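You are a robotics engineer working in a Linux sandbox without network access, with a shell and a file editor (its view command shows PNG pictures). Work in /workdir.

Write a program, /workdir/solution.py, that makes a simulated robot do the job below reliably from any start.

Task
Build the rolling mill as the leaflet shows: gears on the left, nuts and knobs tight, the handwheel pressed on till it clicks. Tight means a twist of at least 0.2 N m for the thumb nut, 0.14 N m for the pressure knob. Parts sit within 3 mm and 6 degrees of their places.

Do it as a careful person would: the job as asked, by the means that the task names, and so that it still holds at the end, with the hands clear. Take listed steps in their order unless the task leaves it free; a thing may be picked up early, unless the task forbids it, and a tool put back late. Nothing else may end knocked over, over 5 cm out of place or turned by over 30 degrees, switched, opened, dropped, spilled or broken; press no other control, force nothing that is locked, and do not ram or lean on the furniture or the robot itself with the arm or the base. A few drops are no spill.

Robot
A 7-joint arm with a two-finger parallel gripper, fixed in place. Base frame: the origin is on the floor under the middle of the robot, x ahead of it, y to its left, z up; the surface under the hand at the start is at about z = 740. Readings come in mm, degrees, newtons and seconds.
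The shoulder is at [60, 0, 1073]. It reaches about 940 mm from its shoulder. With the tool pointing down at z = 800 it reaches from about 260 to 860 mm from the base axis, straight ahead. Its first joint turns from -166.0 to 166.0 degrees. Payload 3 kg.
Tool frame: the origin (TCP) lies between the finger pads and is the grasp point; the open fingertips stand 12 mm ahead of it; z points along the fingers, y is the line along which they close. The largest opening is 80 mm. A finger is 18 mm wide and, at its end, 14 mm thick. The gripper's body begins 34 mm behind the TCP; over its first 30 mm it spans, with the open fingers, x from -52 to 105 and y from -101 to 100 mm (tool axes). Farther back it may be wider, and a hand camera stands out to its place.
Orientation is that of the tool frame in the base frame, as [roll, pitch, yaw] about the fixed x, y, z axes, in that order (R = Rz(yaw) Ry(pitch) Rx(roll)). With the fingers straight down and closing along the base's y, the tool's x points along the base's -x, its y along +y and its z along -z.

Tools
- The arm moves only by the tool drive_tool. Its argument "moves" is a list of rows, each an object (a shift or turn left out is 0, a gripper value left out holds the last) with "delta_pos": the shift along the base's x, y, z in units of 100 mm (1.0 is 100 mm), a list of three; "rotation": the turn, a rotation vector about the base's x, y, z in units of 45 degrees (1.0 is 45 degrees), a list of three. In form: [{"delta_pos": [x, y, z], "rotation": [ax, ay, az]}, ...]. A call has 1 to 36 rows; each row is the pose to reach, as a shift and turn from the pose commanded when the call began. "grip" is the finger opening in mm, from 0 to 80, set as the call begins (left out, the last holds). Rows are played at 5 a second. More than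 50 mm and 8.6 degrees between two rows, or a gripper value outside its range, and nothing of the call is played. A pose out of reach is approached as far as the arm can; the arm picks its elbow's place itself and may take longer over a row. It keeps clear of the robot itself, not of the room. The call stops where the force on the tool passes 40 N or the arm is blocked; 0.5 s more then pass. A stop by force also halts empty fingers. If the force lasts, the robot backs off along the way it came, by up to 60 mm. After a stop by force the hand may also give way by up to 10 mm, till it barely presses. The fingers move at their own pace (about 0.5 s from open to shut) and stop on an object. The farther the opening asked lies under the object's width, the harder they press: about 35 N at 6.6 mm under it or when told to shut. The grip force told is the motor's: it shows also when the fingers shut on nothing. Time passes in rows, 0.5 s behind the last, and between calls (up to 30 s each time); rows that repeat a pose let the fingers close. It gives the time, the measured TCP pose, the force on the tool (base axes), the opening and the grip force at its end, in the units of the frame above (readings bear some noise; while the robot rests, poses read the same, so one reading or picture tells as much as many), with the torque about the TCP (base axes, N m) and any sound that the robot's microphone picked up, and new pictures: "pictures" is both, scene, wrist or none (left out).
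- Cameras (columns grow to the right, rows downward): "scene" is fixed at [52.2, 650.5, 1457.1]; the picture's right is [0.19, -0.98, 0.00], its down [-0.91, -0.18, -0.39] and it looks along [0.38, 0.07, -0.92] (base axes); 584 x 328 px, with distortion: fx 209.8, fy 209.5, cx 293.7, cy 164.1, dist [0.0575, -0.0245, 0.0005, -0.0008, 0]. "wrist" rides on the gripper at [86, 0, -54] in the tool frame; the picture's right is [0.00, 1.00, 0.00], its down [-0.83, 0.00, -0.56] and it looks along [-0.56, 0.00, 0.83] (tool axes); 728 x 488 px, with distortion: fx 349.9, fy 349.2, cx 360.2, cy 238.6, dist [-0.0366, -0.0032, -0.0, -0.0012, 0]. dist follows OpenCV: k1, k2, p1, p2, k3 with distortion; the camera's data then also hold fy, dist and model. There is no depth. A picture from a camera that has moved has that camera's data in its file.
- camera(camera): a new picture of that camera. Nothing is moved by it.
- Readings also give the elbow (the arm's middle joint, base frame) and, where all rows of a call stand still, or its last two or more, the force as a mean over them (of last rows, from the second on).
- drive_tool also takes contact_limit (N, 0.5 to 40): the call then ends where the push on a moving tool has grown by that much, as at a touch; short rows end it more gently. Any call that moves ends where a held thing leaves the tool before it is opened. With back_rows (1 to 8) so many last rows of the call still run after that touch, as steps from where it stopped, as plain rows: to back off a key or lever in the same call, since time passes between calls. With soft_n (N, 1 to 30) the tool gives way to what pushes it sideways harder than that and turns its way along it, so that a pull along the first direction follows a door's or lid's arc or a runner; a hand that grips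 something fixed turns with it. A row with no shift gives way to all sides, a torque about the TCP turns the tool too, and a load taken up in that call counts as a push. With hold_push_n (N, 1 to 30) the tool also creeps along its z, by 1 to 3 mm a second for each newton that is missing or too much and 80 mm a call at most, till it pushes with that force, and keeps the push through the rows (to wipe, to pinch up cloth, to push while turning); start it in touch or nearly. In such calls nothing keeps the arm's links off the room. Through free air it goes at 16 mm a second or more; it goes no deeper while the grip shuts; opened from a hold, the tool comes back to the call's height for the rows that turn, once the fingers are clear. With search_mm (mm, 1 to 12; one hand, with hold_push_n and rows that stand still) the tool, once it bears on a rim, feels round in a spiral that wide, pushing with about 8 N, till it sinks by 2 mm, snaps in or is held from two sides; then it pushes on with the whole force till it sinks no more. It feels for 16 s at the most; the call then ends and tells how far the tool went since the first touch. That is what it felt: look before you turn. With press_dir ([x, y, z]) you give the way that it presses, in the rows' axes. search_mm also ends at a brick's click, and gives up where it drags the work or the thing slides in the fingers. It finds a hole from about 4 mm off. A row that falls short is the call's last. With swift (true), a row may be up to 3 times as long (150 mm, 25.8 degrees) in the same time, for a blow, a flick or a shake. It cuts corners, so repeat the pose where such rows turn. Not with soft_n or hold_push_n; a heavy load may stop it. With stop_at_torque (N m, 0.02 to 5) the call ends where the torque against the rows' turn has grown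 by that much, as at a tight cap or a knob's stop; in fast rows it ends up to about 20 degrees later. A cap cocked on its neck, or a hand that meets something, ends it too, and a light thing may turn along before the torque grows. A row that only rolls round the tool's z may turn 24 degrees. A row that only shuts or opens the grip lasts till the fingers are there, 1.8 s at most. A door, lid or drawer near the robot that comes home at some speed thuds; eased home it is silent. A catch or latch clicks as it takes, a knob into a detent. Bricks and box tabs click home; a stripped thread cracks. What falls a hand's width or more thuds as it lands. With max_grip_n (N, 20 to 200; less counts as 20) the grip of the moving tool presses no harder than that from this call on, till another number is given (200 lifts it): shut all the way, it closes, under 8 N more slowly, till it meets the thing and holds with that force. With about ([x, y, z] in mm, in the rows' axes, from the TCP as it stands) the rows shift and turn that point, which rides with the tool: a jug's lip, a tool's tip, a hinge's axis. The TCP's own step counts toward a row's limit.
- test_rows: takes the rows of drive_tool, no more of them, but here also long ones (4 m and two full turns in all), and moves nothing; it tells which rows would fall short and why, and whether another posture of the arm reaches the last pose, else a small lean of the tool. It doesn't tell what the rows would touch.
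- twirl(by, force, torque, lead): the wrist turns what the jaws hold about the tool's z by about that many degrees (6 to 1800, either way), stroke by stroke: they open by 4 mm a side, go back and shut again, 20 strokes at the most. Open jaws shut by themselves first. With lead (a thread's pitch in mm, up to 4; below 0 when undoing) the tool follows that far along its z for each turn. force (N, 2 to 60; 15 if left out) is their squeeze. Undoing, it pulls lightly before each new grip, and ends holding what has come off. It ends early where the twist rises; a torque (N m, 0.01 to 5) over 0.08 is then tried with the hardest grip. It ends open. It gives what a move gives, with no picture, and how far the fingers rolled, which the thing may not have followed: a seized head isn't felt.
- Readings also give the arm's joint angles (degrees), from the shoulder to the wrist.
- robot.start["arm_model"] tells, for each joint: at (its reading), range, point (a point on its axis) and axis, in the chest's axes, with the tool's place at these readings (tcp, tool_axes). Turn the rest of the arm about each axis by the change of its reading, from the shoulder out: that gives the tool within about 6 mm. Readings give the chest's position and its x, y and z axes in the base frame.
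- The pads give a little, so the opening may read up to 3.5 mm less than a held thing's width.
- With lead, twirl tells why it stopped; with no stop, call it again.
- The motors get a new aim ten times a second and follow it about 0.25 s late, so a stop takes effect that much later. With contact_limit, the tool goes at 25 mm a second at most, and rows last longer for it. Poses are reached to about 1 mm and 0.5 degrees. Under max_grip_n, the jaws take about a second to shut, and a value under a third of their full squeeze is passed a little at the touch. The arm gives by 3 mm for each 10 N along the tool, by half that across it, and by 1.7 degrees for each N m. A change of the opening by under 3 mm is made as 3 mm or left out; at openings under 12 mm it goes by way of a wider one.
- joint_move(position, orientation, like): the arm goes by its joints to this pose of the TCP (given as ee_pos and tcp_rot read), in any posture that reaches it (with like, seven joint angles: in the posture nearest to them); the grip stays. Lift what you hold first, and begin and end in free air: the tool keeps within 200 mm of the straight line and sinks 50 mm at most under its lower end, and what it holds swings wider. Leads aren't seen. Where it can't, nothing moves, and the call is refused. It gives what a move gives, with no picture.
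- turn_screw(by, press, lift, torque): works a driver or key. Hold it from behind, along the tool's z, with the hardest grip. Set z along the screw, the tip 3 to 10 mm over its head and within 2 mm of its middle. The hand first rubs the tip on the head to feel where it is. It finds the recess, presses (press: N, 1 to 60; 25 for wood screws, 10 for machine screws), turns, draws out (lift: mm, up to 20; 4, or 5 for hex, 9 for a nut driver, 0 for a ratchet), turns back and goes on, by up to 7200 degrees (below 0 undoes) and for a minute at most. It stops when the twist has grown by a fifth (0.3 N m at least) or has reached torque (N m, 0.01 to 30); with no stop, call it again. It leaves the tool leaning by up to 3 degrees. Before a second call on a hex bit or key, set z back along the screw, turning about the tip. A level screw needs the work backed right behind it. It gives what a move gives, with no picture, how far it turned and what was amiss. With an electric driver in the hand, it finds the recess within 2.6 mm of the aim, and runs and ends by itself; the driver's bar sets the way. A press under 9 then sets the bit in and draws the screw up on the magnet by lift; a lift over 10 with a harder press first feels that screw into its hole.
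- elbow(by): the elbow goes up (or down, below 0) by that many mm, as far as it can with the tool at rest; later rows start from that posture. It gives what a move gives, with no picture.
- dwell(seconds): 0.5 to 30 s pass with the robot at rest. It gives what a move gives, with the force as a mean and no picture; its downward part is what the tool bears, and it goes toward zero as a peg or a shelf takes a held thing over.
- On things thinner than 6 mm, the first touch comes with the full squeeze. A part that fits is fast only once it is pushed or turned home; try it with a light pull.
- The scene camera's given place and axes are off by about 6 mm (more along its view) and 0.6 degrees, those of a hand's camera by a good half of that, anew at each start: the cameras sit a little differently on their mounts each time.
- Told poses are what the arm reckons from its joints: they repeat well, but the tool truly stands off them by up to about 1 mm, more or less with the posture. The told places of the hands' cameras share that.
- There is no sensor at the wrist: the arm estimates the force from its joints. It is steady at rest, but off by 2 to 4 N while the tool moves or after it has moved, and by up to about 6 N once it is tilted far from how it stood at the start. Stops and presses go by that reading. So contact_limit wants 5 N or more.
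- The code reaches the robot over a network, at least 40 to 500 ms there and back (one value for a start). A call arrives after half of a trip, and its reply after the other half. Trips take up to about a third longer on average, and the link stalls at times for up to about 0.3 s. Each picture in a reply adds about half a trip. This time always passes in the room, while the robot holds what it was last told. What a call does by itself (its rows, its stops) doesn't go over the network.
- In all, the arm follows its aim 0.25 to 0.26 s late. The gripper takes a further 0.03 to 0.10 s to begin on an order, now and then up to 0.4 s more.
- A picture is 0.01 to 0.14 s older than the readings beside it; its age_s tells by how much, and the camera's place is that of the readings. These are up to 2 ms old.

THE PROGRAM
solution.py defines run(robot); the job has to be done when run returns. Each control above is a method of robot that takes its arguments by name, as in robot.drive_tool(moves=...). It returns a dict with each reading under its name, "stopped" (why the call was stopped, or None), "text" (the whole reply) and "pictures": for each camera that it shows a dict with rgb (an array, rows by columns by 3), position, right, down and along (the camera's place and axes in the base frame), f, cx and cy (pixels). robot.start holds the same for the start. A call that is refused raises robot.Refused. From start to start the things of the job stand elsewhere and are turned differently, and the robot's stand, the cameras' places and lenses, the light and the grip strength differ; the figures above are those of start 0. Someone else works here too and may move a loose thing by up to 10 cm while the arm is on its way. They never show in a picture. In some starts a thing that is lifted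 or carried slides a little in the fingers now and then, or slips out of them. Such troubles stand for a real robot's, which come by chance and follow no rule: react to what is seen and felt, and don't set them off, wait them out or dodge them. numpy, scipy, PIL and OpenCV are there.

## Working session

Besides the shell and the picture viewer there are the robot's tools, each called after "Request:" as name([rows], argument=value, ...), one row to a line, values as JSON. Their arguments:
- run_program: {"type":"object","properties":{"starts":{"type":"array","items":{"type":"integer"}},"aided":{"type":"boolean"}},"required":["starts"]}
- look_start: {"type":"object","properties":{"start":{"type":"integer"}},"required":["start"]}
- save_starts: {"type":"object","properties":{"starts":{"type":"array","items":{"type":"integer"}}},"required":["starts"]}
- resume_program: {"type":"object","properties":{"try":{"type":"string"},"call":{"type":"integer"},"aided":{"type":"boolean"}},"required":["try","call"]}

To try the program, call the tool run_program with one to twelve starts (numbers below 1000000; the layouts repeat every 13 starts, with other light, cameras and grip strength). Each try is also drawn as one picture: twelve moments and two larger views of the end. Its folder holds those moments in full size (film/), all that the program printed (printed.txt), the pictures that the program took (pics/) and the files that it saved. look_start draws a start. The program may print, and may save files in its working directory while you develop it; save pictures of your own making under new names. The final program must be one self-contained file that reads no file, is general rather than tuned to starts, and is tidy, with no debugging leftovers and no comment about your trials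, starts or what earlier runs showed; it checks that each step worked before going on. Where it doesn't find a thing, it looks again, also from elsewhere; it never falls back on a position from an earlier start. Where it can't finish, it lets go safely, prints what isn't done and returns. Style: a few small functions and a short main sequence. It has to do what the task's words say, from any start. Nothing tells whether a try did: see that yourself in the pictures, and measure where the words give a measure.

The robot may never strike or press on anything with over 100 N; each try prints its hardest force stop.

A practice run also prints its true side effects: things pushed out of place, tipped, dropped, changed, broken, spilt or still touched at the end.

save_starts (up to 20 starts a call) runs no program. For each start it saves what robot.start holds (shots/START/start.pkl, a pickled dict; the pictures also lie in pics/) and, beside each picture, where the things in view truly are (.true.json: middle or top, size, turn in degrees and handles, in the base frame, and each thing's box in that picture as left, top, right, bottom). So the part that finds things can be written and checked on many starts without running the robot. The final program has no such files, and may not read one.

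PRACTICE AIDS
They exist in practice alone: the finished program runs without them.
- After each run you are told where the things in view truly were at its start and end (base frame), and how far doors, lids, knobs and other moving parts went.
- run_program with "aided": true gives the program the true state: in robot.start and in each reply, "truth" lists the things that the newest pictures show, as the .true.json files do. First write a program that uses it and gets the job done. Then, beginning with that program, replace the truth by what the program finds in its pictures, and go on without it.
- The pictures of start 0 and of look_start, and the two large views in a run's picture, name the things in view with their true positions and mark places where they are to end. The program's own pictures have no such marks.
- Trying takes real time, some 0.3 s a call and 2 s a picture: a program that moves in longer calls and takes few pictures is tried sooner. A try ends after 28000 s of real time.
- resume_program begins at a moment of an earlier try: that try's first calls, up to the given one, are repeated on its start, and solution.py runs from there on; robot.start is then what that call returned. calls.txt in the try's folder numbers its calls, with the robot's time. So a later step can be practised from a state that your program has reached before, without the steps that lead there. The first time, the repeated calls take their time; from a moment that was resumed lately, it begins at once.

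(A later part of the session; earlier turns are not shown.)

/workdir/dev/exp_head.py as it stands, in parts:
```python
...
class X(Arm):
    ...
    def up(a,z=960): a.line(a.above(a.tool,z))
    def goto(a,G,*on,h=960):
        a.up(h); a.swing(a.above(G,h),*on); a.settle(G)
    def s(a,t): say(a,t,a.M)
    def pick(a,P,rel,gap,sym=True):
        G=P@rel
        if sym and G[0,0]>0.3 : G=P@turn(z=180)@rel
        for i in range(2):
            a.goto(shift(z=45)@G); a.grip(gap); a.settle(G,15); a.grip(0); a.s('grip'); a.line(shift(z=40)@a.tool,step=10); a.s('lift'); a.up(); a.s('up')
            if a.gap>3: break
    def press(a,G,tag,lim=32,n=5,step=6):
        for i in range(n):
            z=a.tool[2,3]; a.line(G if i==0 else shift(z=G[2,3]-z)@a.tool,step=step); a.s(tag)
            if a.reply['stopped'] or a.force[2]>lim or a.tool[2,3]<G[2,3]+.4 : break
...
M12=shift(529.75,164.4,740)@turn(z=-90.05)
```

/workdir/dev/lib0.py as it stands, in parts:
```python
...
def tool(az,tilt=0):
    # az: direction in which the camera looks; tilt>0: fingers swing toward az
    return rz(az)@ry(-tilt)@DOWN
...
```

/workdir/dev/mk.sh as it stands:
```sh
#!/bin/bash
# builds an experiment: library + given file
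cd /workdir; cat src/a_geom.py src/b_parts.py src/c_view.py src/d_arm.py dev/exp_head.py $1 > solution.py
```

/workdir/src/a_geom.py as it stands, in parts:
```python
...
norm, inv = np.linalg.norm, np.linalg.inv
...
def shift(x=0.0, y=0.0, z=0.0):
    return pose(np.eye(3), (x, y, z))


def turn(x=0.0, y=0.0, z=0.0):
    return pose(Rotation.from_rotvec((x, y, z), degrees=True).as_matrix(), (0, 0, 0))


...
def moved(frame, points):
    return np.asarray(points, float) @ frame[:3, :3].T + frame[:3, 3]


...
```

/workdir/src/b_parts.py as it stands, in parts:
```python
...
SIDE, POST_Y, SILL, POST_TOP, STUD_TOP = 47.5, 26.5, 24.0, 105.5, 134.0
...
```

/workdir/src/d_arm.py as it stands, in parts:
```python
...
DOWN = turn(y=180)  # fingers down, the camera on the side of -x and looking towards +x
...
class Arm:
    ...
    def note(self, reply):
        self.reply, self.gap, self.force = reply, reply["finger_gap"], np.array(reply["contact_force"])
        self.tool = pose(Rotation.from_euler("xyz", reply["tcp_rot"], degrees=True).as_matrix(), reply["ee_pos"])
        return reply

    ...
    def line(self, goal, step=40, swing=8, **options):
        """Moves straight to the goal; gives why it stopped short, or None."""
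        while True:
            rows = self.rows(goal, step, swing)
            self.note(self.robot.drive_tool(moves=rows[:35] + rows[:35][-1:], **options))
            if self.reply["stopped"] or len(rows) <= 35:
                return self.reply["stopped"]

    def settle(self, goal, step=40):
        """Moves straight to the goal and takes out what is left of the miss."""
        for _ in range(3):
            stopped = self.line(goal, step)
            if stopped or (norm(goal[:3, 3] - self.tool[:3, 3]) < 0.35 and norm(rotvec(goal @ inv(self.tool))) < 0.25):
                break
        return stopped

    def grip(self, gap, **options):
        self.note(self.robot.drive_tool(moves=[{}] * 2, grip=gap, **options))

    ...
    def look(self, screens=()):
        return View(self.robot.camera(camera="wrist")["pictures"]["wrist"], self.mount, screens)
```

```bash
cd /workdir; tail -5 runs/011_start12/calls.txt; cat dev/pv.py; cat dev/truth.py; python dev/truth.py | tail -30
```

```text
247 313.7 s drive_tool
248 315.1 s drive_tool
249 316.8 s drive_tool
250 318.2 s drive_tool
251 318.2 s camera
# pv.py RUN first:last | n,n,n  [scale] [cols] [crop]
import cv2,glob,sys,numpy as np
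d=glob.glob(f'runs/{sys.argv[1]}_*')[0]
fs=sorted(glob.glob(d+'/pics/*wrist.png'))
a=sys.argv[2]
fs=fs[slice(*[int(x) if x else None for x in a.split(':')])] if ':' in a else [fs[int(i)] for i in a.split(',')]
k=float(sys.argv[3]) if len(sys.argv)>3 else .7; n=int(sys.argv[4]) if len(sys.argv)>4 else 4
crop={'f':(0,488,0,728),'m':(88,488,100,620),'h':(188,488,160,560)}[sys.argv[5] if len(sys.argv)>5 else 'm']
ims=[]
for f in fs:
    i=cv2.resize(cv2.imread(f)[crop[0]:crop[1],crop[2]:crop[3]][::-1,::-1],None,fx=k,fy=k,interpolation=cv2.INTER_CUBIC if k>1 else cv2.INTER_AREA)
    i=(255*(i/255.)**.75).astype(np.uint8); cv2.putText(i,f.split('/')[-1][:3],(3,14),0,.5,(0,255,255),1); ims.append(i)
ims+=[ims[0]*0]*((-len(ims))%n)
cv2.imwrite('dev/a.png',np.vstack([np.hstack(ims[i:i+n]) for i in range(0,len(ims),n)]))
import json,numpy as np
for i in range(13):
    d={}
    for c in ('scene','wrist'):
        for t in json.load(open(f'shots/{i}/pics/000_{c}.true.json'))['things']:
            d[(t['name'],tuple(t['centre']))]=t
    print(i,' | '.join(f"{''.join(w[:2] for w in k[0].split())} {int(t['centre'][0])},{int(t['centre'][1])},{int(t['centre'][2])} y{int(t['yaw'])}"+(f" t{t['tilt']}" if t['tilt'] else '') for k,t in sorted(d.items())))
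    ks=set()
    for t in d.values(): ks|=set(t.keys())
print(ks)
0 blbe -76,704,754 y150 | blbe 512,302,754 y148 | grro 18,767,764 y46 t90 | mibr 413,550,756 y-122 | plro 75,817,764 y-130 t90 | prkn 390,264,752 y-55 t72 | prkn 514,486,752 y-130 t72 | reha 317,400,758 y-61 | scho 467,410,748 y-45 | shbe 226,322,749 y-58 | shbe 251,831,749 y-142 | tabe 65,647,756 y-52 | tabe 206,433,756 y-19 | thnu 47,547,747 y-38 | thnu 90,700,747 y140
1 blbe 396,743,754 y-68 | blbe 493,207,754 y112 | grro 154,771,764 y39 t90 | mibr 536,573,756 y48 | plro 217,812,764 y-138 t90 | prkn 681,284,752 y-40 t72 | prkn 727,554,752 y-3 t72 | reha 445,483,758 y-46 | shbe 53,701,749 y70 | shbe 554,315,749 y151 | tabe 150,595,756 y-148 | tabe 460,349,756 y38 | thnu 199,524,747 y-148 | thnu 245,591,747 y14
2 blbe -29,723,754 y-103 | blbe 403,269,754 y143 | grro 151,702,764 y54 t90 | mibr 445,501,756 y94 | plro 200,758,764 y-123 t90 | prkn 462,355,770 y-47 | prkn 509,291,752 y-116 t72 | reha 346,338,758 y-144 | scho 488,379,748 y-47 | shbe 135,487,749 y-24 | shbe 194,453,749 y-64 | tabe 78,657,756 y87 | tabe 256,276,756 y-129 | thnu 79,524,747 y-63 | thnu 295,408,747 y-38
3 blbe 82,630,754 y126 | blbe 521,497,754 y97 | grro 101,765,764 y26 t90 | mibr 469,556,756 y41 | plro 171,791,764 y-151 t90 | prkn 548,318,752 y-54 t72 | prkn 610,490,770 y-49 | reha 347,402,758 y-30 | shbe 153,597,749 y-169 | shbe 638,559,749 y-154 | tabe 27,700,756 y53 | tabe 439,308,756 y69 | thnu 107,477,747 y-84 | thnu 203,572,747 y-138
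4 blbe 394,275,754 y-6 | blbe 469,662,754 y144 | grro 172,747,764 y55 t90 | mibr 542,558,756 y-42 | plro 220,804,764 y-122 t90 | prkn 579,367,770 y-16 | prkn 612,468,752 y55 t72 | reha 441,397,758 y-43 | shbe 145,645,749 y-139 | shbe 682,378,749 y-136 | tabe 60,630,756 y72 | tabe 372,444,756 y-179 | thnu 196,596,747 y5 | thnu 234,637,747 y-136
5 blbe 233,443,754 y-26 | blbe 327,653,754 y65 | grro 125,747,764 y52 t90 | mibr 467,508,756 y-68 | plro 176,802,764 y-124 t90 | prkn 431,200,752 y32 t72 | prkn 450,300,770 y-35 | reha 347,405,758 y-25 | scho 430,272,748 y-35 | shbe 8,572,749 y-85 | shbe 420,635,749 y79 | tabe 174,474,756 y-116 | tabe 289,330,756 y65 | thnu 38,486,747 y-57 | thnu 68,551,747 y107
6 blbe -77,796,754 y149 | blbe 572,401,754 y-141 | grro 46,769,764 y35 t90 | mibr 436,525,756 y45 | plro 111,806,764 y-142 t90 | prkn 473,335,752 y-173 t72 | prkn 577,559,752 y108 t72 | reha 332,403,758 y-63 | scho 467,410,748 y-45 | shbe 327,665,749 y-119 | shbe 424,244,749 y126 | tabe 286,755,756 y-136 | tabe 370,606,756 y83 | thnu 25,580,747 y27 | thnu 214,430,747 y117
7 blbe 290,249,754 y-127 | blbe 357,629,754 y-76 | grro 142,731,764 y29 t90 | mibr 434,536,756 y-78 | plro 210,761,764 y-148 t90 | prkn 355,191,752 y-98 t72 | prkn 469,393,752 y117 t73 | reha 320,431,758 y-65 | scho 512,356,748 y-45 | shbe 4,583,749 y66 | shbe 238,388,749 y-116 | tabe 93,638,756 y-35 | tabe 226,474,756 y49 | thnu 84,496,747 y-107 | thnu 114,453,747 y135
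8 blbe 385,397,754 y-129 | blbe 450,-65,754 y174 | grro 621,413,764 y-16 t90 | mibr 687,-59,756 y-175 | plro 691,385,764 y167 t90 | prkn 553,-97,752 y-128 t72 | prkn 714,-252,752 y-37 t72 | reha 530,6,758 y-80 | shbe 393,78,749 y-81 | shbe 508,543,749 y71 | tabe 694,259,756 y-115 | tabe 728,161,756 y-103 | thnu 479,158,747 y-71 | thnu 514,284,747 y-120
9 blbe 426,-28,754 y-96 | blbe 490,516,754 y-174 | grro 602,540,764 y-3 t90 | mibr 682,105,756 y-175 | plro 677,529,764 y180 t90 | prkn 559,32,759 y72 t96 | prkn 613,-45,770 y-118 | reha 533,139,758 y-116 | shbe 383,358,749 y-124 | shbe 446,419,749 y161 | tabe 478,342,756 y-31 | tabe 726,301,756 y178 | thnu 393,455,747 y-155 | thnu 440,210,747 y69
10 blbe 707,482,754 y0 | blbe 789,-30,754 y89 | grro 523,435,764 y28 t90 | mibr 625,105,756 y-5 | plro 592,464,764 y-149 t90 | prkn 419,-92,752 y177 t72 | prkn 702,-130,752 y-86 t72 | reha 429,105,758 y-34 | scho 620,-40,748 y-90 | shbe 546,627,749 y111 | shbe 683,194,749 y-52 | tabe 375,229,756 y6 | tabe 738,320,756 y46 | thnu 391,312,747 y-63 | thnu 474,304,747 y-19
11 blbe 370,560,754 y109 | blbe 396,226,754 y160 | grro 512,621,764 y-7 t90 | mibr 622,224,756 y-91 | plro 585,605,764 y176 t90 | prkn 510,16,752 y163 t72 | prkn 752,140,752 y152 t72 | reha 490,214,758 y94 | shbe 349,407,749 y-80 | shbe 387,287,749 y-124 | tabe 408,723,756 y-119 | tabe 642,381,756 y-59 | thnu 425,477,747 y166 | thnu 434,399,747 y-109
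12 blbe 559,369,754 y-90 | blbe 707,99,754 y-64 | grro 411,376,764 y1 t90 | mibr 609,5,756 y-89 | plro 485,369,764 y-176 t90 | prkn 520,-234,752 y-102 t72 | prkn 714,-129,752 y69 t72 | reha 453,-39,758 y-89 | scho 570,-140,748 y-90 | shbe 349,-161,749 y108 | shbe 647,270,749 y158 | tabe 350,-46,756 y-64 | tabe 691,187,756 y56 | thnu 328,163,747 y57 | thnu 387,134,747 y126
{'centre', 'box', 'name', 'tilt', 'size', 'foot_top_z', 'yaw'}
```

View /workdir/start0/pics/000_scene.png

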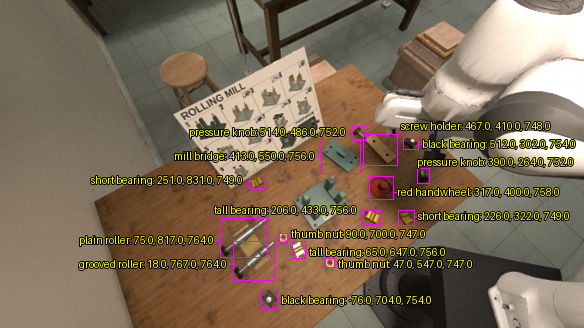

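```bash
cd /workdir; cat > dev/e2.py <<'EOF'
def run(robot):
    a=X(robot,M12); M=a.M
    rel=shift(z=14)@turn(z=180)@DOWN
    for side,P in ((1,shift(387,134,740)@turn(z=-90)),(-1,shift(328,163,740)@turn(z=-90))):
        a.pick(P,rel,45); a.look()
        G=M@shift(side*SIDE,side*POST_Y,0)
        a.goto(G@shift(z=145)@rel); a.look()
        for z in (137,135):
            a.press(G@shift(z=z)@rel,f'nut{z}',n=1,step=3)
        a.line(G@shift(z=125)@rel,step=2,contact_limit=6); a.s('touch'); a.look()
        for i in range(4):
            a.note(robot.twirl(by=1800,force=15,torque=0.3,lead=1.5)); a.s('twirl'); print(a.reply['text'])
            a.look()
            if a.reply['stopped']: break
        a.grip(45); a.up(); a.look()
EOF
bash dev/mk.sh dev/e2.py
```

```text
(no output)
```

Request:
resume_program(try="runs/011_start12", call=251, aided=true)

```text
start 12: the program ran to its end; ended at 407 s after 80 calls; force stops 2, the hardest at 40 N; side effects: none; picture: runs/012_start12/film.png
truly, at the start (base frame, mm): short bearing middle [647.0, 270.0, 749.0], turned 158.0 degrees; tall bearing middle [691.0, 187.0, 756.0], turned 56.0 degrees; black bearing middle [559.0, 369.0, 754.0], turned -90.0 degrees; short bearing middle [349.0, -161.0, 749.0], turned 108.0 degrees; tall bearing middle [350.0, -46.0, 756.0], turned -64.0 degrees; black bearing middle [707.0, 99.0, 754.0], turned -64.0 degrees; grooved roller middle [411.0, 376.0, 764.0], turned 1.0 degrees; plain roller middle [485.0, 369.0, 764.0], turned -176.0 degrees; mill bridge middle [609.0, 5.0, 756.0], turned -89.0 degrees; thumb nut middle [387.0, 134.0, 747.0], turned 126.0 degrees; pressure knob middle [520.0, -234.0, 752.0], turned -102.0 degrees; thumb nut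 middle [328.0, 163.0, 747.0], turned 57.0 degrees; pressure knob middle [714.0, -129.0, 752.0], turned 69.0 degrees; red handwheel middle [453.0, -39.0, 758.0], turned -89.0 degrees; screw holder middle [570.0, -140.0, 748.0], turned -90.0 degrees
truly, at the end (base frame, mm): black bearing middle [530.0, 117.0, 833.0], turned -90.0 degrees; short bearing middle [530.0, 117.0, 775.0], turned 90.0 degrees; tall bearing middle [530.0, 118.0, 800.0], turned -90.0 degrees; black bearing middle [530.0, 212.0, 833.0], turned -90.0 degrees; plain roller middle [530.0, 160.0, 817.0], turned 180.0 degrees; mill bridge middle [531.0, 165.0, 863.0], turned -90.0 degrees; thumb nut middle [486.0, 131.0, 767.0], turned -139.0 degrees; pressure knob middle [520.0, -234.0, 752.0], turned -102.0 degrees; thumb nut middle [379.0, 160.0, 747.0], turned 56.0 degrees; pressure knob middle [714.0, -129.0, 752.0], turned 69.0 degrees; red handwheel middle [453.0, -39.0, 758.0], turned -89.0 degrees; roller rest middle [449.0, 373.0, 746.0], turned -86.0 degrees; leaflet middle [849.0, 188.0, 873.0], turned -91.0 degrees; screw holder middle [570.0, -140.0, 748.0], turned -90.0 degrees
.  -143.4  220.9] F [ 0.1 -1.2  1. ] gap 0.0 heard: thud stopped in row 6: the held thing left the tool; the commanded pose is now the measured one
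grip [  30.8 -143.6   13.9] F [ 1.8 -0.8  2.5] gap 0.0
lift [  30.9 -143.8   54. ] F [2.9 0.5 2. ] gap 0.0
up [  31.  -144.   220.1] F [-0.7 -0.6  1.8] gap 0.0
nut137 [ 47.6  26.1 151.9] F [0.4 0.  1.4] gap 0.0
nut135 [ 47.9  27.1 148.6] F [ 0.  -0.5  1. ] gap 0.0
touch [ 47.4  26.1 143.9] F [ 0.4 -1.   1.8] gap 0.0 stopped in row 5: the force on the tool changed by as much as was asked; the commanded pose now lies on the row's line, as far along as the tool got
twirl [ 47.5  26.2 143.9] F [ 0.6 -1.   1.4] gap 0.0 fingers rolled: 0.0 strokes: 0 stopped: the jaws are shut, and hold nothing
time_s: 359.8
ee_pos: [555.9, 116.9, 883.9]
tcp_rot: [180.0, -0.4, -90.1]
contact_force: [0.6, -1.0, 1.4]
mean force: [0.65, -0.98, 1.46]
torque: [0.06, 0.06, 0.05]
finger_gap: 0.0
finger_force: 28.3
joint angles: [12.5, 11.2, 0.8, 135.6, -0.9, 33.3, -75.8]
elbow: [199.1, 31.9, 1366.8]
chest position: [0.1, 0.2, 1072.8]
chest axes: [[1.0, 0.0, 0.0], [0.0, 1.0, 0.0], [0.0, 0.0, 1.0]]
stops so far: 3, the hardest at 42 N
fingers rolled: 0.0
strokes: 0
stopped: the jaws are shut, and hold nothing
grip [   1.3 -202.1   14.1] F [ 0.3 -1.7  1.6] gap 0.0
lift [   1.9 -202.5   54.1] F [-0.1 -1.7  0.6] gap 0.0
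up [ -17.3 -170.3  220.3] F [ 0.  -2.7  0.4] gap 0.0
grip [   1.1 -201.5   14. ] F [ 0.  -0.2  1.2] gap 0.0
lift [   0.9 -201.5   53.9] F [-1.9 -0.3  0.5] gap 0.0
up [ -17.6 -171.1  220.2] F [-1.  -1.9 -0.9] gap 0.0
nut137 [-47.4 -26.5 150.8] F [0.5 0.2 1.6] gap 0.0
nut135 [-47.3 -26.5 149.4] F [0.5 0.1 1.8] gap 0.0
touch [-47.6 -26.2 143.9] F [ 0.2 -0.2  2.5] gap 0.0 stopped in row 6: the force on the tool changed by as much as was asked; the commanded pose now lies on the row's line, as far along as the tool got
twirl [-47.6 -26.1 143.9] F [ 0.4 -0.1  2.2] gap 0.0 fingers rolled: 0.0 strokes: 0 stopped: the jaws are shut, and hold nothing
time_s: 404.6
ee_pos: [503.7, 212.0, 883.9]
tcp_rot: [180.0, 0.0, -90.5]
contact_force: [0.4, -0.1, 2.2]
mean force: [0.43, -0.12, 2.27]
torque: [-0.04, 0.1, -0.11]
finger_gap: 0.0
finger_force: 27.8
joint angles: [26.7, 8.8, -1.2, 139.1, 0.4, 32.1, -64.3]
elbow: [177.1, 57.1, 1373.1]
chest position: [0.1, 0.2, 1072.8]
chest axes: [[1.0, 0.0, 0.0], [0.0, 1.0, 0.0], [0.0, 0.0, 1.0]]
stops so far: 3, the hardest at 42 N
fingers rolled: 0.0
strokes: 0
stopped: the jaws are shut, and hold nothing
```

```bash
cd /workdir; head -12 runs/012_start12/printed.txt; python dev/pv.py 012 0:8 .7 4 f
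```

```text
grip [  30.5 -142.5   14.1] F [-1.1 -0.3  1.4] gap 25.2
lift [  30.9 -143.2   53.8] F [0.2 0.2 1.7] gap 25.2
up [  31.  -143.4  220.9] F [ 0.1 -1.2  1. ] gap 0.0 heard: thud stopped in row 6: the held thing left the tool; the commanded pose is now the measured one
grip [  30.8 -143.6   13.9] F [ 1.8 -0.8  2.5] gap 0.0
lift [  30.9 -143.8   54. ] F [2.9 0.5 2. ] gap 0.0
up [  31.  -144.   220.1] F [-0.7 -0.6  1.8] gap 0.0
nut137 [ 47.6  26.1 151.9] F [0.4 0.  1.4] gap 0.0
nut135 [ 47.9  27.1 148.6] F [ 0.  -0.5  1. ] gap 0.0
touch [ 47.4  26.1 143.9] F [ 0.4 -1.   1.8] gap 0.0 stopped in row 5: the force on the tool changed by as much as was asked; the commanded pose now lies on the row's line, as far along as the tool got
twirl [ 47.5  26.2 143.9] F [ 0.6 -1.   1.4] gap 0.0 fingers rolled: 0.0 strokes: 0 stopped: the jaws are shut, and hold nothing
time_s: 359.8
ee_pos: [555.9, 116.9, 883.9]
```

View /workdir/dev/a.png

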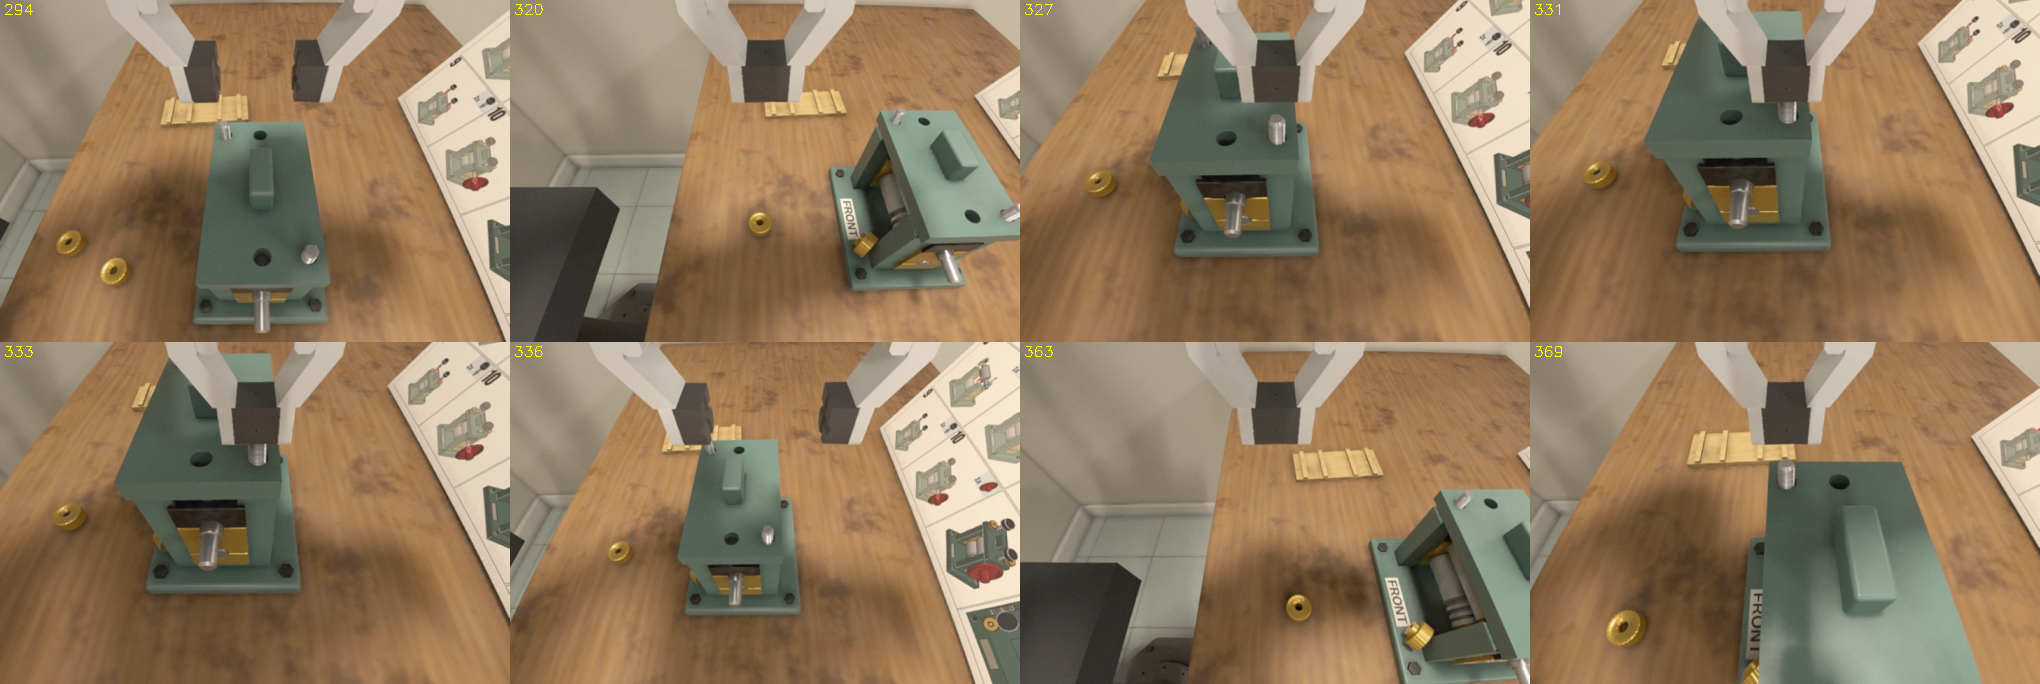

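```bash
cd /workdir; cat >> dev/exp_head.py <<'EOF'
def where(a,name,near):
    r=a.robot.camera(camera='wrist'); tr=r.get('truth') or []
    ts=[t for t in tr if t['name']==name]
    if not ts: print('not seen',name,[t['name'] for t in tr]); return None
    t=min(ts,key=lambda t:norm(np.array(t['centre'][:2])-near[:2])); print(t); return t
def tpick(a,name,xy,rel,gap,yaw=-90,z=740,h=900):
    for i in range(3):
        G=shift(*xy,z)@turn(z=yaw)@rel
        a.goto(shift(z=45)@G,h=h); t=where(a,name,np.array(xy))
        if t is None: continue
        if norm(np.array(t['centre'][:2])-xy)>3: xy=t['centre'][:2]; continue
        a.grip(gap); a.settle(G,15); a.grip(0); a.s('grip'); a.line(shift(z=50)@a.tool,step=10); a.s('lift')
        if a.gap>3: return
EOF
cat > dev/e2.py <<'EOF'
def run(robot):
    a=X(robot,M12); M=a.M
    rel=shift(z=13.5)@turn(z=180)@DOWN
    for side,P in ((1,(387,134)),(-1,(328,163))):
        tpick(a,'thumb nut',P,rel,45); a.look()
        G=M@shift(side*SIDE,side*POST_Y,0)
        a.goto(G@shift(z=145)@rel,h=905); a.s('over'); a.look()
        if a.gap<3: return
        for z in (137,135):
            a.press(G@shift(z=z)@rel,f'nut{z}',n=1,step=3)
        a.line(G@shift(z=125)@rel,step=2,contact_limit=6); a.s('touch'); a.look()
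        for i in range(4):
            a.note(robot.twirl(by=1800,force=15,torque=0.3,lead=1.5)); a.s('twirl'); print(a.reply['torque'],a.reply['time_s'])
            a.look()
            if a.reply['stopped']: break
        a.grip(45); a.up(); a.look()
EOF
bash dev/mk.sh dev/e2.py
```

```text
(no output)
```

Request:
resume_program(try="runs/011_start12", call=251, aided=true)

```text
start 12: the program ran to its end; ended at 783 s after 68 calls; force stops 0; side effects: none; picture: runs/013_start12/film.png
truly, at the start (base frame, mm): short bearing middle [647.0, 270.0, 749.0], turned 158.0 degrees; tall bearing middle [691.0, 187.0, 756.0], turned 56.0 degrees; black bearing middle [559.0, 369.0, 754.0], turned -90.0 degrees; short bearing middle [349.0, -161.0, 749.0], turned 108.0 degrees; tall bearing middle [350.0, -46.0, 756.0], turned -64.0 degrees; black bearing middle [707.0, 99.0, 754.0], turned -64.0 degrees; grooved roller middle [411.0, 376.0, 764.0], turned 1.0 degrees; plain roller middle [485.0, 369.0, 764.0], turned -176.0 degrees; mill bridge middle [609.0, 5.0, 756.0], turned -89.0 degrees; thumb nut middle [387.0, 134.0, 747.0], turned 126.0 degrees; pressure knob middle [520.0, -234.0, 752.0], turned -102.0 degrees; thumb nut middle [328.0, 163.0, 747.0], turned 57.0 degrees; pressure knob middle [714.0, -129.0, 752.0], turned 69.0 degrees; red handwheel middle [453.0, -39.0, 758.0], turned -89.0 degrees; screw holder middle [570.0, -140.0, 748.0], turned -90.0 degrees
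truly, at the end (base frame, mm): short bearing middle [530.0, 213.0, 775.0], turned 90.0 degrees; tall bearing middle [530.0, 212.0, 800.0], turned 90.0 degrees; black bearing middle [530.0, 118.0, 832.0], turned -90.0 degrees; short bearing middle [530.0, 117.0, 775.0], turned 90.0 degrees; tall bearing middle [530.0, 118.0, 800.0], turned -90.0 degrees; black bearing middle [530.0, 212.0, 832.0], turned -90.0 degrees; grooved roller middle [530.0, 171.0, 783.0], turned 0.0 degrees; plain roller middle [530.0, 160.0, 817.0], turned 180.0 degrees; mill bridge middle [530.0, 166.0, 862.0], turned -90.0 degrees; thumb nut middle [557.0, 118.0, 865.0], turned 116.0 degrees; pressure knob middle [520.0, -234.0, 752.0], turned -102.0 degrees; thumb nut middle [504.0, 212.0, 865.0], turned 42.0 degrees; pressure knob middle [714.0, -129.0, 752.0], turned 69.0 degrees; red handwheel middle [453.0, -39.0, 758.0], turned -89.0 degrees; roller rest middle [449.0, 373.0, 746.0], turned -86.0 degrees; leaflet middle [849.0, 188.0, 873.0], turned -91.0 degrees
{'name': 'thumb nut', 'centre': [387.0, 134.0, 747.0], 'size': [26.0, 26.0, 15.0], 'yaw': 126.0, 'tilt': 0, 'foot_top_z': [740.0, 755.0]}
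grip [  30.4 -142.2   13.5] F [-2.1 -0.1  1.4] gap 25.2
lift [  30.5 -142.5   63.5] F [ 2.3 -1.6 -0.2] gap 25.2
over [ 47.4  26.4 158.2] F [-1.   0.3  2.3] gap 25.2
nut137 [ 47.6  26.6 150.9] F [ 0.  -0.4  3.7] gap 25.2
nut135 [ 47.7  26.6 148.5] F [ 0.1 -0.3  3.6] gap 25.2
touch [ 47.2  26.5 138.8] F [ 0.1 -0.8  3.8] gap 24.9 stopped in row 7: the force on the tool changed by as much as was asked; the commanded pose now lies on the row's line, as far along as the tool got
twirl [ 47.7  25.9 133.2] F [-0.8 -1.   1.7] gap 39.8 fingers rolled: 1110.0 strokes: 7
[0.14, -0.18, 0.04] 404.9
twirl [ 47.4  26.3 132. ] F [ 0.  -1.2  0.6] gap 38.9 fingers rolled: 900.0 strokes: 6
[0.06, -0.03, 0.05] 466.1
twirl [ 46.6  26.7 131.8] F [-0.2 -1.9  1.8] gap 39.5 fingers rolled: 720.0 strokes: 6
[0.11, 0.02, 0.12] 528.7
twirl [ 58.3  46.4 132. ] F [-0.5 -1.6  0.6] gap 0.0 fingers rolled: 41.0 strokes: 1 stopped: the grip shut on nothing
[0.04, -0.04, -0.07] 561.6
{'name': 'thumb nut', 'centre': [379.0, 161.0, 747.0], 'size': [26.0, 26.0, 15.0], 'yaw': 56.0, 'tilt': 0, 'foot_top_z': [740.0, 755.0]}
{'name': 'thumb nut', 'centre': [379.0, 161.0, 747.0], 'size': [26.0, 26.0, 15.0], 'yaw': 56.0, 'tilt': 0, 'foot_top_z': [740.0, 755.0]}
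grip [   3.4 -150.8   13.7] F [ 1.  -2.4  1.7] gap 25.2
lift [   3.7 -151.1   63.1] F [-1.1 -1.3 -0.1] gap 25.2
over [-47.3 -27.1 159.1] F [-0.6 -1.7  0.5] gap 25.2
nut137 [-47.3 -25.9 149.9] F [ 0.1 -1.5  1.2] gap 25.2
nut135 [-47.7 -27.3 148.6] F [ 0.  -1.   0.9] gap 25.2
touch [-47.8 -26.6 139. ] F [-1.3 -1.   2.2] gap 25.2 stopped in row 7: the force on the tool changed by as much as was asked; the commanded pose now lies on the row's line, as far along as the tool got
twirl [-47.7 -26.7 140.5] F [-1.  -1.5  1.1] gap 39.2 fingers rolled: 1070.0 strokes: 7
[-0.03, -0.12, -0.06] 653.7
twirl [-47.8 -26.7 140.2] F [ 1.3 -0.8  0.6] gap 59.4 fingers rolled: 471.0 strokes: 7
[0.0, 0.1, -0.09] 723.6
twirl [-47.1 -27.3 140.7] F [ 0.3 -1.1  1.5] gap 39.2 fingers rolled: 621.0 strokes: 6 stopped: the twist at the wrist rose to the torque asked for
[0.06, 0.01, -0.04] 780.5
```

```bash
cd /workdir; ls runs/013_start12/pics; python dev/pv.py 013 1:17 .8 5 h
```

```text
295_wrist.json
295_wrist.png
301_wrist.json
301_wrist.png
307_wrist.json
307_wrist.png
314_wrist.json
314_wrist.png
318_wrist.json
318_wrist.png
321_wrist.json
321_wrist.png
324_wrist.json
324_wrist.png
327_wrist.json
327_wrist.png
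330_wrist.json
330_wrist.png
333_wrist.json
333_wrist.png
339_wrist.json
339_wrist.png
343_wrist.json
343_wrist.png
349_wrist.json
349_wrist.png
355_wrist.json
355_wrist.png
360_wrist.json
360_wrist.png
363_wrist.json
363_wrist.png
366_wrist.json
366_wrist.png
369_wrist.json
369_wrist.png
372_wrist.json
372_wrist.png
```

View /workdir/dev/a.png

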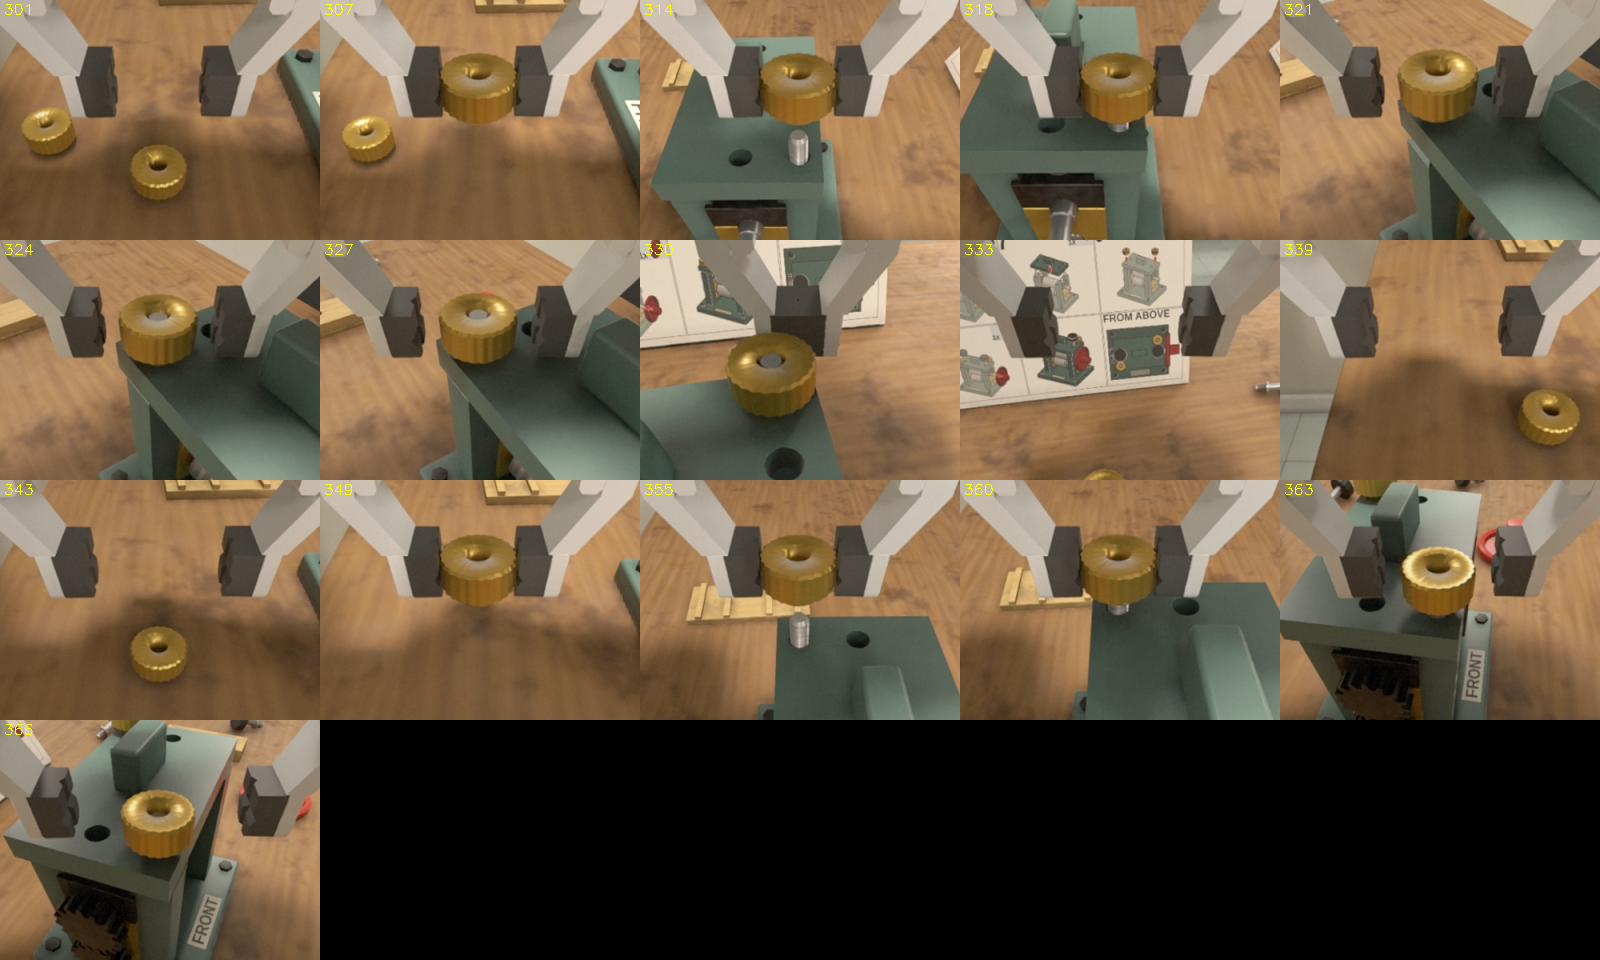

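```bash
cd /workdir; sed -n 250,285p runs/013_start12/calls.txt; cat > dev/e2.py <<'EOF'
def roll(a,deg,step=24,wait=0,down=0,**o):
    n=int(np.ceil(abs(deg)/step)); ax=a.tool[:3,2]
    rows=[{}]*wait+[{'rotation':(ax*deg*(i+1)/n/45).tolist()} for i in range(n)]
    a.note(a.robot.drive_tool(moves=rows+rows[-1:]*2,**o))
def st(a,tag):
    a.s(tag); print('    tq',a.reply['torque'],'q7',a.reply['joint angles'][6],'t',a.reply['time_s'],'ff',a.reply['finger_force'])
def run(robot):
    a=X(robot,M12); M=a.M; st(a,'start')
    near=moved(M,(SIDE,POST_Y,0))
    roll(a,30,stop_at_torque=.2); st(a,'first')
    a.grip(34); 
    for i in range(9):
        q=a.reply['joint angles'][6]
        roll(a,-170-q); st(a,'back'); where(a,'thumb nut',near)
        a.line(shift(z=-1.1)@a.tool)
        a.grip(0); st(a,'shut')
        roll(a,260,stop_at_torque=.15); st(a,'turn')
        if a.reply['stopped']: break
        a.grip(34)
    where(a,'thumb nut',near)
    for i in range(8):
        roll(a,4,step=2); st(a,'tight')
    where(a,'thumb nut',near)
    a.grip(34); st(a,'open'); where(a,'thumb nut',near)
EOF
bash dev/mk.sh dev/e2.py
```

```text
250 318.2 s drive_tool
251 318.2 s camera
252 319.2 s drive_tool
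253 320.9 s joint_move
254 322.3 s drive_tool
255 323.3 s drive_tool
256 324.2 s drive_tool
257 324.3 s camera
258 325.5 s drive_tool
259 326.9 s drive_tool
260 327.9 s drive_tool
261 329.0 s drive_tool
262 330.8 s drive_tool
263 330.9 s camera
264 332.3 s drive_tool
265 333.9 s joint_move
266 334.8 s drive_tool
267 335.8 s drive_tool
268 336.8 s drive_tool
269 336.8 s camera
270 338.2 s drive_tool
271 339.2 s drive_tool
272 341.3 s drive_tool
273 341.4 s camera
274 404.9 s twirl
275 405.0 s camera
276 466.1 s twirl
277 466.2 s camera
278 528.7 s twirl
279 528.7 s camera
280 561.6 s twirl
281 561.7 s camera
282 562.9 s drive_tool
283 564.3 s drive_tool
284 564.3 s camera
285 565.3 s drive_tool
```

```bash
cd /workdir; sed -i 's/print(t); return t/print("   ",t["centre"],t["yaw"],t["tilt"]); return t/' dev/exp_head.py; bash dev/mk.sh dev/e2.py
```

```text
(no output)
```

Request:
resume_program(try="runs/013_start12", call=273, aided=true)

```text
start 12: the program ran to its end; ended at 365 s after 19 calls; force stops 0; side effects: none; picture: runs/014_start12/film.png
truly, at the start (base frame, mm): short bearing middle [647.0, 270.0, 749.0], turned 158.0 degrees; tall bearing middle [691.0, 187.0, 756.0], turned 56.0 degrees; black bearing middle [559.0, 369.0, 754.0], turned -90.0 degrees; short bearing middle [349.0, -161.0, 749.0], turned 108.0 degrees; tall bearing middle [350.0, -46.0, 756.0], turned -64.0 degrees; black bearing middle [707.0, 99.0, 754.0], turned -64.0 degrees; grooved roller middle [411.0, 376.0, 764.0], turned 1.0 degrees; plain roller middle [485.0, 369.0, 764.0], turned -176.0 degrees; mill bridge middle [609.0, 5.0, 756.0], turned -89.0 degrees; thumb nut middle [387.0, 134.0, 747.0], turned 126.0 degrees; pressure knob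 middle [520.0, -234.0, 752.0], turned -102.0 degrees; thumb nut middle [328.0, 163.0, 747.0], turned 57.0 degrees; pressure knob middle [714.0, -129.0, 752.0], turned 69.0 degrees; red handwheel middle [453.0, -39.0, 758.0], turned -89.0 degrees; screw holder middle [570.0, -140.0, 748.0], turned -90.0 degrees
truly, at the end (base frame, mm): black bearing middle [530.0, 117.0, 833.0], turned -90.0 degrees; short bearing middle [530.0, 117.0, 775.0], turned 90.0 degrees; tall bearing middle [530.0, 118.0, 800.0], turned -90.0 degrees; plain roller middle [530.0, 160.0, 817.0], turned 180.0 degrees; mill bridge middle [531.0, 165.0, 863.0], turned -90.0 degrees; thumb nut middle [557.0, 118.0, 872.0], turned -105.0 degrees; pressure knob middle [520.0, -234.0, 752.0], turned -102.0 degrees; thumb nut middle [328.0, 163.0, 747.0], turned 57.0 degrees; pressure knob middle [714.0, -129.0, 752.0], turned 69.0 degrees; red handwheel middle [453.0, -39.0, 758.0], turned -89.0 degrees; screw holder middle [570.0, -140.0, 748.0], turned -90.0 degrees; leaflet middle [849.0, 188.0, 873.0], turned -91.0 degrees; roller rest middle [449.0, 373.0, 746.0], turned -86.0 degrees
start [ 47.3  26.4 138.8] F [ 0.2 -0.9  3.6] gap 24.9 taken
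    tq [0.11, -0.11, -0.02] q7 -76.8 t 341.4 ff 35.0
first [ 47.5  26.2 138.6] F [-1.  -1.1  2.2] gap 24.9
    tq [0.01, -0.16, -0.05] q7 -47.8 t 343.2 ff 35.4
back [ 47.4  26.3 138.7] F [ 1.3 -0.3  1.8] gap 33.9
    tq [0.09, 0.17, -0.08] q7 -165.1 t 346.5 ff 0.0
    [557.0, 118.0, 873.0] 101.0 0
shut [ 47.   26.3 137.5] F [1.4 0.6 2.2] gap 24.9
    tq [0.14, 0.14, -0.05] q7 -165.0 t 348.8 ff 35.6
turn [ 47.   26.3 136.9] F [ 0.7 -0.5  0.8] gap 24.6 stopped in row 9: the torque grew by the amount asked; the commanded pose is now the measured one
    tq [0.08, 0.08, -0.07] q7 7.0 t 352.1 ff 35.7
    [557.0, 118.0, 872.0] -73.0 0
tight [ 47.   26.3 136.9] F [ 0.2 -0.6  1. ] gap 24.6
    tq [-0.03, -0.07, -0.08] q7 11.0 t 353.6 ff 36.3
tight [ 47.   26.3 136.9] F [-0.3 -0.6  1. ] gap 24.6
    tq [0.06, 0.02, -0.01] q7 15.2 t 355.0 ff 35.8
tight [ 47.   26.3 136.9] F [-0.3 -1.   0.1] gap 24.6
    tq [0.19, -0.07, 0.04] q7 18.9 t 356.4 ff 35.6
tight [ 47.   26.3 136.9] F [-0.2 -1.5  0.7] gap 24.6
    tq [0.1, -0.01, 0.09] q7 22.8 t 357.7 ff 36.2
tight [ 47.   26.3 136.9] F [ 0.2 -1.2  0.5] gap 24.6
    tq [0.13, -0.09, -0.06] q7 26.4 t 359.1 ff 35.8
tight [ 47.   26.3 136.9] F [ 0.1 -1.9  0.8] gap 24.6
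    tq [0.03, -0.02, -0.05] q7 30.2 t 360.5 ff 35.7
tight [ 47.   26.3 136.9] F [-0.3 -2.2 -0.1] gap 24.6
    tq [0.14, -0.07, 0.03] q7 34.2 t 361.8 ff 35.3
tight [ 46.9  26.3 136.9] F [-0.3 -1.1  0.1] gap 24.6
    tq [0.15, -0.17, 0.04] q7 38.1 t 363.2 ff 35.9
    [557.0, 118.0, 872.0] -105.0 0
open [ 46.9  26.3 136.9] F [-0.4 -0.8  0. ] gap 33.6
    tq [0.14, -0.16, 0.03] q7 38.1 t 364.5 ff 0.0
    [557.0, 118.0, 872.0] -105.0 0
```

```bash
cd /workdir; cut -c1-200 runs/014_start12/printed.txt | head -70
```

```text
start [ 47.3  26.4 138.8] F [ 0.2 -0.9  3.6] gap 24.9 taken
    tq [0.11, -0.11, -0.02] q7 -76.8 t 341.4 ff 35.0
first [ 47.5  26.2 138.6] F [-1.  -1.1  2.2] gap 24.9
    tq [0.01, -0.16, -0.05] q7 -47.8 t 343.2 ff 35.4
back [ 47.4  26.3 138.7] F [ 1.3 -0.3  1.8] gap 33.9
    tq [0.09, 0.17, -0.08] q7 -165.1 t 346.5 ff 0.0
    [557.0, 118.0, 873.0] 101.0 0
shut [ 47.   26.3 137.5] F [1.4 0.6 2.2] gap 24.9
    tq [0.14, 0.14, -0.05] q7 -165.0 t 348.8 ff 35.6
turn [ 47.   26.3 136.9] F [ 0.7 -0.5  0.8] gap 24.6 stopped in row 9: the torque grew by the amount asked; the commanded pose is now the measured one
    tq [0.08, 0.08, -0.07] q7 7.0 t 352.1 ff 35.7
    [557.0, 118.0, 872.0] -73.0 0
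tight [ 47.   26.3 136.9] F [ 0.2 -0.6  1. ] gap 24.6
    tq [-0.03, -0.07, -0.08] q7 11.0 t 353.6 ff 36.3
tight [ 47.   26.3 136.9] F [-0.3 -0.6  1. ] gap 24.6
    tq [0.06, 0.02, -0.01] q7 15.2 t 355.0 ff 35.8
tight [ 47.   26.3 136.9] F [-0.3 -1.   0.1] gap 24.6
    tq [0.19, -0.07, 0.04] q7 18.9 t 356.4 ff 35.6
tight [ 47.   26.3 136.9] F [-0.2 -1.5  0.7] gap 24.6
    tq [0.1, -0.01, 0.09] q7 22.8 t 357.7 ff 36.2
tight [ 47.   26.3 136.9] F [ 0.2 -1.2  0.5] gap 24.6
    tq [0.13, -0.09, -0.06] q7 26.4 t 359.1 ff 35.8
tight [ 47.   26.3 136.9] F [ 0.1 -1.9  0.8] gap 24.6
    tq [0.03, -0.02, -0.05] q7 30.2 t 360.5 ff 35.7
tight [ 47.   26.3 136.9] F [-0.3 -2.2 -0.1] gap 24.6
    tq [0.14, -0.07, 0.03] q7 34.2 t 361.8 ff 35.3
tight [ 46.9  26.3 136.9] F [-0.3 -1.1  0.1] gap 24.6
    tq [0.15, -0.17, 0.04] q7 38.1 t 363.2 ff 35.9
    [557.0, 118.0, 872.0] -105.0 0
open [ 46.9  26.3 136.9] F [-0.4 -0.8  0. ] gap 33.6
    tq [0.14, -0.16, 0.03] q7 38.1 t 364.5 ff 0.0
    [557.0, 118.0, 872.0] -105.0 0
```

```bash
cd /workdir; cat > dev/e2.py <<'EOF'
def roll(a,deg,step=24,wait=0,down=0,**o):
    n=int(np.ceil(abs(deg)/step)); ax=a.tool[:3,2]
    rows=[{}]*wait+[{'rotation':(ax*deg*(i+1)/n/45).tolist()} for i in range(n)]
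    a.note(a.robot.drive_tool(moves=rows+rows[-1:]*2,**o))
def tq(a,n=8):
    t=np.array([a.robot.dwell(seconds=.5)['torque'] for i in range(n)]); return t.mean(0)[2].round(3),t.std(0)[2].round(3)
def st(a,tag,n=8):
    T=inv(a.M)@a.tool
    print(tag,T[:3,3].round(1),a.force,a.gap,'tq',tq(a,n) if n else '','q7',a.reply['joint angles'][6],(a.reply['stopped'] or '')[:40],a.reply.get('heard',''))
def run(robot):
    a=X(robot,M12); M=a.M; st(a,'start'); print(list(a.reply))
    near=moved(M,(SIDE,POST_Y,0))
    roll(a,30,stop_at_torque=.3); st(a,'first')
    a.grip(34); 
    for i in range(12):
        q=a.reply['joint angles'][6]
        roll(a,-170-q); where(a,'thumb nut',near)
        a.line(shift(z=-1.1)@a.tool)
        a.grip(0); 
        roll(a,260,stop_at_torque=.3); st(a,'turn')
        if a.reply['stopped']: break
        a.grip(34)
    where(a,'thumb nut',near)
    for i in range(3):
        roll(a,3,step=3); st(a,'tight'); where(a,'thumb nut',near)
    a.grip(34); st(a,'open'); where(a,'thumb nut',near)
EOF
bash dev/mk.sh dev/e2.py
```

```text
(no output)
```

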